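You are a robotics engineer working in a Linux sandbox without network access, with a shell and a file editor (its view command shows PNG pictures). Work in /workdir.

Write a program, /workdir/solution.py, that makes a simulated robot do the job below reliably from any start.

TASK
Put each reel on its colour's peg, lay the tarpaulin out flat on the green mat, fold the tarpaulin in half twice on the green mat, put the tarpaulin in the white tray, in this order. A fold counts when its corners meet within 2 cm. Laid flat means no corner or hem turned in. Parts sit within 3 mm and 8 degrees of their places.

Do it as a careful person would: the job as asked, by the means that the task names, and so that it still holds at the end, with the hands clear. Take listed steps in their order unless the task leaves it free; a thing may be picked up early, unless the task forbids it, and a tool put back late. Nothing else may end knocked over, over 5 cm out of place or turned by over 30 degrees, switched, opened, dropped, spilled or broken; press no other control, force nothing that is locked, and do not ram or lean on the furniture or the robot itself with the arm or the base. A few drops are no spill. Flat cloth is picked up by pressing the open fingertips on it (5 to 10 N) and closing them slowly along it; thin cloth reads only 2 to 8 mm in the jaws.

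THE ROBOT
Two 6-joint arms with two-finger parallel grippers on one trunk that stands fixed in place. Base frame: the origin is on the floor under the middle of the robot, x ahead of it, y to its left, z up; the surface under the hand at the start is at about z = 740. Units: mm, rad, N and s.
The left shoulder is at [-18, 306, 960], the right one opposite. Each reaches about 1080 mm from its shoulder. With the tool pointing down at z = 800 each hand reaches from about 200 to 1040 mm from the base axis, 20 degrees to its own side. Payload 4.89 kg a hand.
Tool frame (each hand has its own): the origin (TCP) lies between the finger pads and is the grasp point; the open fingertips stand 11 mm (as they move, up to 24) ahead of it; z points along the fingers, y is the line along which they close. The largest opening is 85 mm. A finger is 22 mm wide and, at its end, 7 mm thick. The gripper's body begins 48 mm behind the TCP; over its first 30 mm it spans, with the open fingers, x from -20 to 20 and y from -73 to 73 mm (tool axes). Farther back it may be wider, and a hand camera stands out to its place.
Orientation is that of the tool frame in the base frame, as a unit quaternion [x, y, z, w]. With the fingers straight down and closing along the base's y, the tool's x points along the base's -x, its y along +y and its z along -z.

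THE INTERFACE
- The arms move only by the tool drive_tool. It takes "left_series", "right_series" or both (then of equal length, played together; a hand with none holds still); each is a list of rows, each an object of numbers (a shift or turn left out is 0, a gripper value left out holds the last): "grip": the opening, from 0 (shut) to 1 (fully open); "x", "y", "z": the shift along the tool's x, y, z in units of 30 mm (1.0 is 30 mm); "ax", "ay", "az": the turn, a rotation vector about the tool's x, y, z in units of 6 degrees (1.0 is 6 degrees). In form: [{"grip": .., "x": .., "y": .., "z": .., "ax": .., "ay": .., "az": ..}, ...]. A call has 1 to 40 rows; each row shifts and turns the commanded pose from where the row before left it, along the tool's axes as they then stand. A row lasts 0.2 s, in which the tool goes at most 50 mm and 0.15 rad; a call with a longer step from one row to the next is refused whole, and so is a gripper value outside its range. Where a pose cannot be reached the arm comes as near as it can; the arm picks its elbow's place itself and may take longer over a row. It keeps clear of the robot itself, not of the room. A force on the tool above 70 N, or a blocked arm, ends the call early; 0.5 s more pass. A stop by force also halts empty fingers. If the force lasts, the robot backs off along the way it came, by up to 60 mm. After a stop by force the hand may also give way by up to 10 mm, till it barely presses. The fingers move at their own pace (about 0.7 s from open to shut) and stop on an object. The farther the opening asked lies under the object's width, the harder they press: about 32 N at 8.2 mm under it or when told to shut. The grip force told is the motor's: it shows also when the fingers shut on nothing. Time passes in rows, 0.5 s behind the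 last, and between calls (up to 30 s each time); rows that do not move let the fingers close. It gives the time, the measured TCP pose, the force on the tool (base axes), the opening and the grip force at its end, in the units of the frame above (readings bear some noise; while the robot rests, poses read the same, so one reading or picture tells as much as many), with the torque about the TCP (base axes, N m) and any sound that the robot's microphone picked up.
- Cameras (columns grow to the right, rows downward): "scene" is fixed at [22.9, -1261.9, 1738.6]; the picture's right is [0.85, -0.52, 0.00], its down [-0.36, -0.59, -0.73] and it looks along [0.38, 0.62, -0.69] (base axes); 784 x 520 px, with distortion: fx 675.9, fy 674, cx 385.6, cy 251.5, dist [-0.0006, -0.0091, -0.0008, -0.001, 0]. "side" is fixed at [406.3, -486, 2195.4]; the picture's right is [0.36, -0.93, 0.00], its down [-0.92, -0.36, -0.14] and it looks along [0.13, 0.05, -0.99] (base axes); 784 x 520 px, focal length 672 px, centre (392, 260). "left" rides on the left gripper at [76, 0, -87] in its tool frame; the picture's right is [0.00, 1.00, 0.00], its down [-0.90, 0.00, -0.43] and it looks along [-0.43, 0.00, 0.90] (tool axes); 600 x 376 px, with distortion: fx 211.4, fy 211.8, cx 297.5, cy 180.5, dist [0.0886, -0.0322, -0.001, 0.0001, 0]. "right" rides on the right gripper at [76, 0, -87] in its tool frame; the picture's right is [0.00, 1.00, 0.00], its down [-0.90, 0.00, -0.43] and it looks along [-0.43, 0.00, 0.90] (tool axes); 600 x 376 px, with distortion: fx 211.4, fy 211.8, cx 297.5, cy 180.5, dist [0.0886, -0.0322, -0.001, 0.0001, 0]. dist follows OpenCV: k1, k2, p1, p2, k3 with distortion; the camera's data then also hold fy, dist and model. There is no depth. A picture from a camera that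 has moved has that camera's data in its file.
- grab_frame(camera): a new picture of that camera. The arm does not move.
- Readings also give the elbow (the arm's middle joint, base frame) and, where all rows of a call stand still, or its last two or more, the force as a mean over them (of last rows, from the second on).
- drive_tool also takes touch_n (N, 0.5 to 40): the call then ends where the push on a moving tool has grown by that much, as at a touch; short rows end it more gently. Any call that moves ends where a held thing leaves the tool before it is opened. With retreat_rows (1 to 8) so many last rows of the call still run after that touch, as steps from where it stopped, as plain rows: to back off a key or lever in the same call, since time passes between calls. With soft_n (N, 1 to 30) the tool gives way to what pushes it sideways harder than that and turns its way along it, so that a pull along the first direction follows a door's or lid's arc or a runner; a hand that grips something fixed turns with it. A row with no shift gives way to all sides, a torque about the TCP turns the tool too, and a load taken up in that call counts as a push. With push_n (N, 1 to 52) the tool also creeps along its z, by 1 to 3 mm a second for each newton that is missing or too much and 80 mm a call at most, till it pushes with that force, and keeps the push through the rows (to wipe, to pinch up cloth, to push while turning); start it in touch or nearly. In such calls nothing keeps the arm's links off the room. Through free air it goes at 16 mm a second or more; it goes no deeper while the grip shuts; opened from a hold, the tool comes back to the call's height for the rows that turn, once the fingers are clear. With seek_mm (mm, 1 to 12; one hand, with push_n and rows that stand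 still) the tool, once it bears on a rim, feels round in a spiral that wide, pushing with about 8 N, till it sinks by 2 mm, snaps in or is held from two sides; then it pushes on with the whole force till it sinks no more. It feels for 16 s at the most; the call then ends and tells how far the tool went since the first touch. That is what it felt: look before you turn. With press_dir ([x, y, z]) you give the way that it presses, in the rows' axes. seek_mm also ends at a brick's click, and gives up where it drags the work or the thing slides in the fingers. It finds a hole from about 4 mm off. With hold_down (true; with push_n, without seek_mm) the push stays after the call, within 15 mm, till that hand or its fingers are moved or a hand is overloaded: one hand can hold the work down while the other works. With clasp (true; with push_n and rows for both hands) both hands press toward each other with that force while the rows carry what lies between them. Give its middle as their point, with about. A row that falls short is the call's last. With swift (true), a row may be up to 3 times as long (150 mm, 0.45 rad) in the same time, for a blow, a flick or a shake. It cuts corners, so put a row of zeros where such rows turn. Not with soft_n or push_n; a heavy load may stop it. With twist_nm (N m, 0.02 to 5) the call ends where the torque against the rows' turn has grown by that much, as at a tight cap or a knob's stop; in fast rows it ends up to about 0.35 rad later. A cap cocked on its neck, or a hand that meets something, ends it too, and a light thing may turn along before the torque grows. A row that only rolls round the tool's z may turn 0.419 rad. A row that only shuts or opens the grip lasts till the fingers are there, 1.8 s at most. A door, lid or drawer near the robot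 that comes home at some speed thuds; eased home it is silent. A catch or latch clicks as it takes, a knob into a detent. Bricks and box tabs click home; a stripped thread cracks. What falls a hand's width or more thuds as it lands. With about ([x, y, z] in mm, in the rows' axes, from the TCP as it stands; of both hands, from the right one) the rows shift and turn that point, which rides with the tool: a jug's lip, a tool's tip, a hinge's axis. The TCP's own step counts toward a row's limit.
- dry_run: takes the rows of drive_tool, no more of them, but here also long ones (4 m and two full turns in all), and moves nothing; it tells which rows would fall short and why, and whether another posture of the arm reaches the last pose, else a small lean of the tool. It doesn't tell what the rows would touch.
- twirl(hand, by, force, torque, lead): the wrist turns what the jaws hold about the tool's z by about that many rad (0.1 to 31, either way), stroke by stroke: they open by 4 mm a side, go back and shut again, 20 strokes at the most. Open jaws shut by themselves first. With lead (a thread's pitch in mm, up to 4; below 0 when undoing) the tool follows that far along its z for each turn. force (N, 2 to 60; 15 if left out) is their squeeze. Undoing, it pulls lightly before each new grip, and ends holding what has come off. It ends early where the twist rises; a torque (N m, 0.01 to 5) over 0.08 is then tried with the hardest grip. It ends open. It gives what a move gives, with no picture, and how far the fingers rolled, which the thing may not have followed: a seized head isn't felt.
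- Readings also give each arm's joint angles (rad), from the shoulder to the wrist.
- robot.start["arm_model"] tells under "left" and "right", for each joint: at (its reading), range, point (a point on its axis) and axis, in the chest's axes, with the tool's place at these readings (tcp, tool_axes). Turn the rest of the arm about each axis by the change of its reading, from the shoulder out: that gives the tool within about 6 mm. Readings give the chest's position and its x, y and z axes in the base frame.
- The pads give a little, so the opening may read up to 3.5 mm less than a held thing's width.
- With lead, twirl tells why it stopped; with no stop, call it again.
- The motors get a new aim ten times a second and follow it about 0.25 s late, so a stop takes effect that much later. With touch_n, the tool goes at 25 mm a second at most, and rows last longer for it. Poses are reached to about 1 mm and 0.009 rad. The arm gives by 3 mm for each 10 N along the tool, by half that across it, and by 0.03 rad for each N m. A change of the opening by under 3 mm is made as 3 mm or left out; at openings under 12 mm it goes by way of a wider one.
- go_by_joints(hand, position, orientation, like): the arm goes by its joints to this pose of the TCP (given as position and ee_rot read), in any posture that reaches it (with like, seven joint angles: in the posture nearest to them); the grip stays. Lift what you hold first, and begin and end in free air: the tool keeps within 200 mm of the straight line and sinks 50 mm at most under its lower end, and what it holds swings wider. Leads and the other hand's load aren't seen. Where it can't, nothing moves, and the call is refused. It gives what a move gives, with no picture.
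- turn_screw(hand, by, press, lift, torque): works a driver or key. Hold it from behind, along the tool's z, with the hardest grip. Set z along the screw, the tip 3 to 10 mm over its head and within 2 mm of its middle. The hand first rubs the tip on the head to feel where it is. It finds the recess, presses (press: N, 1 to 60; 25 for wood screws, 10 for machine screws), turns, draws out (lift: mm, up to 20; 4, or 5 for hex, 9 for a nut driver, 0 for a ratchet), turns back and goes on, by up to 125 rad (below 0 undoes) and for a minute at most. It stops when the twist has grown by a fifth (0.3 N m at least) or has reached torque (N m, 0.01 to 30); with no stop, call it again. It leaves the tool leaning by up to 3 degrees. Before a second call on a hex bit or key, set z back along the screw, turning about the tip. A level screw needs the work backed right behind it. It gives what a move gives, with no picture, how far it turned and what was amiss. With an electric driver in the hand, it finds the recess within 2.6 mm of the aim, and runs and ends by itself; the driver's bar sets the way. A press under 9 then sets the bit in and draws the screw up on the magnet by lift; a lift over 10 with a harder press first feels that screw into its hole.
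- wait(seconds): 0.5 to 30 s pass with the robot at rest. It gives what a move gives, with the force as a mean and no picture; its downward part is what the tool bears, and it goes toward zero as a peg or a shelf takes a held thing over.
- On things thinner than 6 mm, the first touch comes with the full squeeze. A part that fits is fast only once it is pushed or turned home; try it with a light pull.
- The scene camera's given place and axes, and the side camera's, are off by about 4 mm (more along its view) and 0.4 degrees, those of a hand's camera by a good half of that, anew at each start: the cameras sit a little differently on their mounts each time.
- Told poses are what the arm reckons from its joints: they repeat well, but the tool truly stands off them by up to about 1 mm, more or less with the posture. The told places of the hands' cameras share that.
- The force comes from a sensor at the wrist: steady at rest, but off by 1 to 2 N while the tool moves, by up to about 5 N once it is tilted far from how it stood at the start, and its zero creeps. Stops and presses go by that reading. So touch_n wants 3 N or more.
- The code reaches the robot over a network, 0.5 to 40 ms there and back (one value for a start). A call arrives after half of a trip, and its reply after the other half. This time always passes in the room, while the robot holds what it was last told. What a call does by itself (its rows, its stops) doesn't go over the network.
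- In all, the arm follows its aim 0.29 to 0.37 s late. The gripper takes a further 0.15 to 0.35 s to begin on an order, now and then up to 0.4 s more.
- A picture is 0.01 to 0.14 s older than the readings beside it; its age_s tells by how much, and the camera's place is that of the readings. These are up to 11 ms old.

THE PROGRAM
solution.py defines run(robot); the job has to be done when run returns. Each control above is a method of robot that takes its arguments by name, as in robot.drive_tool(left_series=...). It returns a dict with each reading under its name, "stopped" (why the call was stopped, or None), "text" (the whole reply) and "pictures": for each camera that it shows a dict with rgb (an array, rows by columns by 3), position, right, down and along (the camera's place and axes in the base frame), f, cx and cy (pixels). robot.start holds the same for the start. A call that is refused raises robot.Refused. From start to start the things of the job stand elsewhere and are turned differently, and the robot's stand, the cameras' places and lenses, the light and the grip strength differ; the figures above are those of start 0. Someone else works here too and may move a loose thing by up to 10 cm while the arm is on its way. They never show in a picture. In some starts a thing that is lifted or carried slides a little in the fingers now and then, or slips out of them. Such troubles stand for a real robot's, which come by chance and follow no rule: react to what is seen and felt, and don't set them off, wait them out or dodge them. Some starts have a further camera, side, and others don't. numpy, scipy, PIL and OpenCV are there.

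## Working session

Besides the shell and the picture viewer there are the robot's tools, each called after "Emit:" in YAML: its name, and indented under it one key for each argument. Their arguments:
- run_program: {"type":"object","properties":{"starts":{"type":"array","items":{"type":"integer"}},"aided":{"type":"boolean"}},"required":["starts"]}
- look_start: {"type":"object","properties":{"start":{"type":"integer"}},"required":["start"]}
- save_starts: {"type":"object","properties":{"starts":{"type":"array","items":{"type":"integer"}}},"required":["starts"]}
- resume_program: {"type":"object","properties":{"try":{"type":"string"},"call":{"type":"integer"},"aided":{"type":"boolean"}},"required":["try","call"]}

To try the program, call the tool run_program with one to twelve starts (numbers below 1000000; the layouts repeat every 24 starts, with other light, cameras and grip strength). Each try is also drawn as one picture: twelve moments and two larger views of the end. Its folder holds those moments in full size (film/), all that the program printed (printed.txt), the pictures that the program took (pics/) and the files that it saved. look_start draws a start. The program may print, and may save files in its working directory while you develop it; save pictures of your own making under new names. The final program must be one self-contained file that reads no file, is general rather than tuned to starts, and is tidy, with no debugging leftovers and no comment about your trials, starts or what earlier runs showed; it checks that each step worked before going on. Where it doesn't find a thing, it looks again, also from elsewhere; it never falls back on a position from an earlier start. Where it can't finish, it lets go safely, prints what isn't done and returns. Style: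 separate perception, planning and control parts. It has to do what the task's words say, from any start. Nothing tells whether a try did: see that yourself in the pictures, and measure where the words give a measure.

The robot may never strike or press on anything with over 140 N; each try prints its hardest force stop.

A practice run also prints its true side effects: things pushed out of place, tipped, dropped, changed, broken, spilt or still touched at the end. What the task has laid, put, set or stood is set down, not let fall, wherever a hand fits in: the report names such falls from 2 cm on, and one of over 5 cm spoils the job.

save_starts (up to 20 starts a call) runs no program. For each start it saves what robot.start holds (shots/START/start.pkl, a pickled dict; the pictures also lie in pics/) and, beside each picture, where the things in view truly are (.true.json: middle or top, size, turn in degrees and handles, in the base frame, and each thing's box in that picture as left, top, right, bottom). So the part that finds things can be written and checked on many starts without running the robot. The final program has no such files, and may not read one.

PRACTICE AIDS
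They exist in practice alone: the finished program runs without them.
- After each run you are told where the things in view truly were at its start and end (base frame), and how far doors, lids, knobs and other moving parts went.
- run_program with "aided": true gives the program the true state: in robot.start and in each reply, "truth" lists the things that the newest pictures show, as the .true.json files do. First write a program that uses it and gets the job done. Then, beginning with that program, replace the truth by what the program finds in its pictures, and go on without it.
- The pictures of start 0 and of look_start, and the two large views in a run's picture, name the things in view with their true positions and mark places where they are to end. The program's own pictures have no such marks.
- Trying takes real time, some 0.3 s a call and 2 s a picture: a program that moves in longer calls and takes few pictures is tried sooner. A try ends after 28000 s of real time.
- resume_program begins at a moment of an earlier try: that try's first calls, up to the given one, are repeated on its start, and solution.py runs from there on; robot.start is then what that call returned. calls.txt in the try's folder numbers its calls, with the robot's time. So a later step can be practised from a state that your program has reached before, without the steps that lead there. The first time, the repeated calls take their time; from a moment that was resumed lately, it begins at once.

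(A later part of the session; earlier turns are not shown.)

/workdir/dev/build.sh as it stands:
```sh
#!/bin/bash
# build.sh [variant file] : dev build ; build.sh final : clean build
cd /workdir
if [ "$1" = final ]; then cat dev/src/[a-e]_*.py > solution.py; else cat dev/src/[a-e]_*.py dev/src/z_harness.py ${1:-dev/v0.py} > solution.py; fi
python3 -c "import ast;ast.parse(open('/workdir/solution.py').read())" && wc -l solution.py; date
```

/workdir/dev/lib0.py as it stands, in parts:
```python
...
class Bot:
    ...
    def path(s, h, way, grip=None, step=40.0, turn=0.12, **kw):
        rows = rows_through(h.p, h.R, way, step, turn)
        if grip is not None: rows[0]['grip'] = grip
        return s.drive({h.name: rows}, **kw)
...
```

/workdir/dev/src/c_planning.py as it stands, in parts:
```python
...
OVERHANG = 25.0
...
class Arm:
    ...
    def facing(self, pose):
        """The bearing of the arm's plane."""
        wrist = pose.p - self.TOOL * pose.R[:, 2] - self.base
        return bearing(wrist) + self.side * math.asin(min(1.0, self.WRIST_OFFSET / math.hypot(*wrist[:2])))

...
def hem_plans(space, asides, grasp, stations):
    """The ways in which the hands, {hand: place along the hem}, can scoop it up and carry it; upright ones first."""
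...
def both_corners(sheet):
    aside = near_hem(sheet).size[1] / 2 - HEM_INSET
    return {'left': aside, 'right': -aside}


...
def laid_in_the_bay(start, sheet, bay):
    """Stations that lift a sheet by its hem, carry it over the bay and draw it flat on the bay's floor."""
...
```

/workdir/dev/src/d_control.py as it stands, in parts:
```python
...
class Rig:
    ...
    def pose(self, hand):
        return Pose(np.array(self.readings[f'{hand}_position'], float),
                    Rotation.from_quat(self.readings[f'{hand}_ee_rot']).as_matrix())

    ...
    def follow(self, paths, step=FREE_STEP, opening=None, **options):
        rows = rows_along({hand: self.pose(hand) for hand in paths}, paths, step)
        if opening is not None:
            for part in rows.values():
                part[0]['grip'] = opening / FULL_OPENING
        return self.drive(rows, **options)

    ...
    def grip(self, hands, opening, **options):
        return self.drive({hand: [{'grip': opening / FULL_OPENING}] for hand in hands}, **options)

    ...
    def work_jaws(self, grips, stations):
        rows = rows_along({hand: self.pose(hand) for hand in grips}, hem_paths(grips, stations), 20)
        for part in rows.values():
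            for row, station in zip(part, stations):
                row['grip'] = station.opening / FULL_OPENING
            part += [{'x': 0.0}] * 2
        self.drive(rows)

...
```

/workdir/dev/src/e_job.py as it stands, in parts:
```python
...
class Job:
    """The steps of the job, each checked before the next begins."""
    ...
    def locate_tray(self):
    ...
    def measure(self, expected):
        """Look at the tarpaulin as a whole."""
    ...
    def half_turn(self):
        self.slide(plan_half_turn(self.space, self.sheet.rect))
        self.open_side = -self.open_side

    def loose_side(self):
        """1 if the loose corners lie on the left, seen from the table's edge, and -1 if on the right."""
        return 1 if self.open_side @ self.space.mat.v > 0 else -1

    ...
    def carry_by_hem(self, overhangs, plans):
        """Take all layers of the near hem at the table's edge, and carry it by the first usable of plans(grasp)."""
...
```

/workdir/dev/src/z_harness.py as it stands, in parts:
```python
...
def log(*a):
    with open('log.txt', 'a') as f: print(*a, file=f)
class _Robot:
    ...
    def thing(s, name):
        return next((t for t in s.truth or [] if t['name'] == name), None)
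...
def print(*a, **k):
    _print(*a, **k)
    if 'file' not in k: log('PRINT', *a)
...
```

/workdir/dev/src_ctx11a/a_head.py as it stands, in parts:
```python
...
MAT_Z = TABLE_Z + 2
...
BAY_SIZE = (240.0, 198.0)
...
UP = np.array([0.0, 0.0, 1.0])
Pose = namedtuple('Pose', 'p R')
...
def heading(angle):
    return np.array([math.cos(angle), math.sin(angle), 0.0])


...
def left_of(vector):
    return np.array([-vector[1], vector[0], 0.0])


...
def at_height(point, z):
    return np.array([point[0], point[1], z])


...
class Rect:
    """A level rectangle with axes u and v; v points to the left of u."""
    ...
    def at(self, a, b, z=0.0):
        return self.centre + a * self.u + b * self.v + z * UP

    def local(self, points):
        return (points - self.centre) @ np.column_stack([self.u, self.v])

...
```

View /workdir/dev/o.jpg

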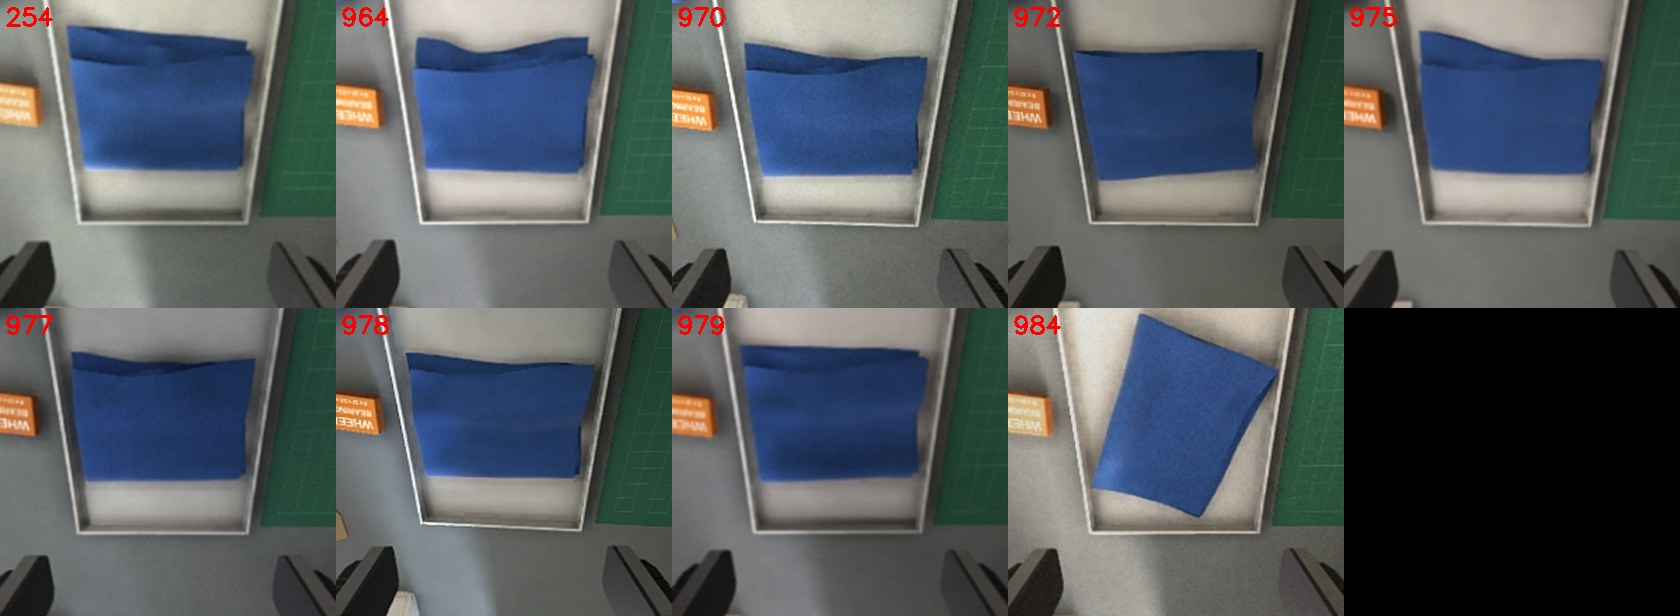

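```bash
cd /workdir; python3 - <<'EOF'
import cv2,numpy as np,glob,os
ims=[]
for r in sorted(glob.glob('/workdir/runs/046_*')):
    L=[l for l in open(r+'/log.txt') if l.startswith('TARP f2')]
    if not L: continue
    print(r[-8:],L[-1][8:95],L[-1][L[-1].index('MAX'):].strip())
    f=sorted(glob.glob(r+'/pics/*left.png')+glob.glob(r+'/pics/*right.png'),key=lambda s:int(os.path.basename(s).split('_')[0]))[-1]
    im=cv2.resize(cv2.imread(f)[40:260,180:420],None,fx=1.4,fy=1.4,interpolation=cv2.INTER_CUBIC); cv2.putText(im,r[-3:],(5,25),0,0.8,(0,0,255),2); ims.append(im)
while len(ims)%5: ims.append(ims[0]*0)
cv2.imwrite('/workdir/dev/o.jpg',np.vstack([np.hstack(ims[i:i+5]) for i in range(0,len(ims),5)]),[1,88])
EOF
```

```text
start254 [[544, -106, 753], [543, -112, 752], [539, -109, 749], [531, -113, 746]] top 765.0 open MAX 16.3
start964 [[697, 48, 750], [695, 39, 751], [693, 45, 748], [678, 39, 746]] top 773.0 open 0.26 {' MAX 21.4
start970 [[690, -55, 748], [689, -63, 748], [690, -57, 746], [701, -62, 746]] top 765.0 open 0.2 MAX 13.2
start972 [[690, -8, 746], [698, -12, 747], [687, -16, 753], [691, -13, 748]] top 766.0 open 0.26 MAX 13.2
start975 [[696, 0, 750], [694, -8, 749], [695, -3, 748], [701, -8, 746]] top 766.0 open 0.26 {'0 MAX 10.2
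start977 [[639, 45, 749], [640, 38, 748], [639, 40, 746], [651, 37, 746]] top 769.0 open 0.25 {' MAX 14.7
start978 [[692, -103, 750], [693, -112, 748], [692, -108, 746], [704, -113, 747]] top 767.0 open MAX 15.9
start979 [[537, -105, 751], [537, -113, 750], [536, -108, 749], [530, -113, 746]] top 764.0 open MAX 11.7
start984 [[532, -763, 746], [518, -758, 746], [526, -758, 754], [531, -758, 748]] top 762.0 open MAX 14.9
```

View /workdir/dev/o.jpg

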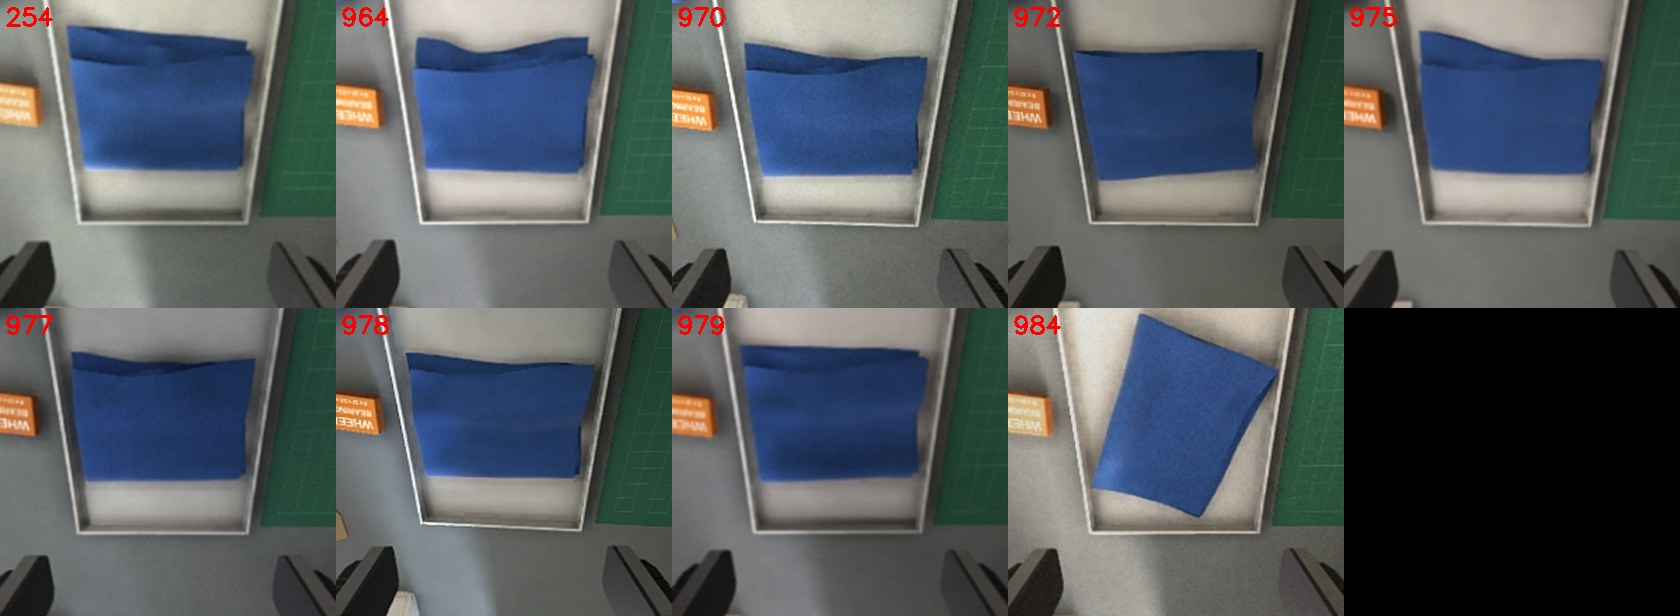

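```bash
cd /workdir && cat dev/v0.py; cat > dev/v5.py <<'EOF'

def variant(k):
    return {'K': k}
VARS = {
 'A': dict(rel=16, lean=0.7, h=15, way=[(45, 54)], still=False),
 'B': dict(rel=24, lean=0.7, h=16, way=[(35, 1), (60, 40)], still=False),
 'C': dict(rel=24, lean=0.95, h=11, way=[(30, 10), (60, 45)], still=True),
 'D': dict(rel=34, lean=0.7, h=9, way=[(40, 0), (60, 40)], still=True),
 'E': dict(rel=20, lean=0.7, h=9, way=[(40, 0), (60, 40)], still=True),
}
def _lay(job, bay, V, tag):
    rig = job.rig
    overhangs = np.full(2, OVERHANG) + np.array([7, 0])[::job.loose_side()]
    def plans(grasp):
        st = laid_in_the_bay(grasp, job.sheet, bay)
        e = st[-1]
        st[-1] = e._replace(point=at_height(e.point, TRAY_FLOOR_Z + V['h']), lean=V['lean'])
        job._before = np.array(rig.robot.thing('tarpaulin')['own_corners'], float)
        return hem_plans(job.space, both_corners(job.sheet), grasp, st)
    plan = job.carry_by_hem(overhangs, plans)
    end = plan.stations[-1]
    if V['still']:
        rig.work_jaws(plan.grips, [end._replace(opening=o) for o in np.linspace(4, V['rel'], 4)[1:]])
    else:
        rig.grip(plan.grips, V['rel'])
    way = heading(end.angle)
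    rig.follow({h: [Pose(rig.pose(h).p - a * way + b * UP, rig.pose(h).R) for a, b in V['way']] for h in plan.grips}, 12)
    job.measure(Rect(end.point + 45 * way, end.angle, (150, 190)))
    t = rig.robot.thing('tarpaulin'); c = np.array(t['own_corners'], float)
    order = np.argsort(-job._flat[:, 2], kind='stable')
    def rel(p, u): x = (p - p.mean(0))[order]; return (x @ u).round().astype(int).tolist(), (x @ left_of(u)).round().astype(int).tolist()
    mx = max(np.linalg.norm(a - b) for a in c for b in c)
    log('TRIAL', tag, rel(job._flat, job._u), '->', rel(c, way), 'top', t['top_z'], 'depth', job.sheet.rect.facing(way).size.round(), 'MAX', round(max(np.linalg.norm(a - b) for a in job._flat for b in job._flat), 1), round(mx, 1))
    job._flat, job._u = c, way
def _stow(job):
    global TRAY_FLOOR_Z, TRAY_RIM_Z
    job.locate_tray()
    mat = job.space.mat
    bay = job.tray.bay.facing(mat.u)
    job.half_turn()
    job._flat, job._u = np.array(job.rig.robot.thing('tarpaulin')['own_corners'], float), job.sheet.rect.facing(mat.u).u
    names = list(VARS); names = names[K % 5:] + names[:K % 5]
    if K // 5 % 2: names = names[::-1]
    side = mat.local(job.sheet.rect.centre)[1]
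    room = (mat.size[1] - 180) / 2 - 18
    side = np.clip((40 - mat.at(-mat.size[0] / 2, 0)[1]) / mat.v[1], -room, room)
    floor, rim = TRAY_FLOOR_Z, TRAY_RIM_Z
    TRAY_FLOOR_Z, TRAY_RIM_Z = MAT_Z, MAT_Z
    for n in names:
        _lay(job, Rect(mat.at(-60, side), mat.angle, BAY_SIZE), VARS[n], n)
    TRAY_FLOOR_Z, TRAY_RIM_Z = floor, rim
    n = 'BE'[K % 2]
    _lay(job, bay, VARS[n], n + '*')
Job.stow = _stow
EOF
dev/build.sh dev/v5.py
```

```text
def variant(k): return {}
2002 solution.py
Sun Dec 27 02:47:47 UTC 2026
```

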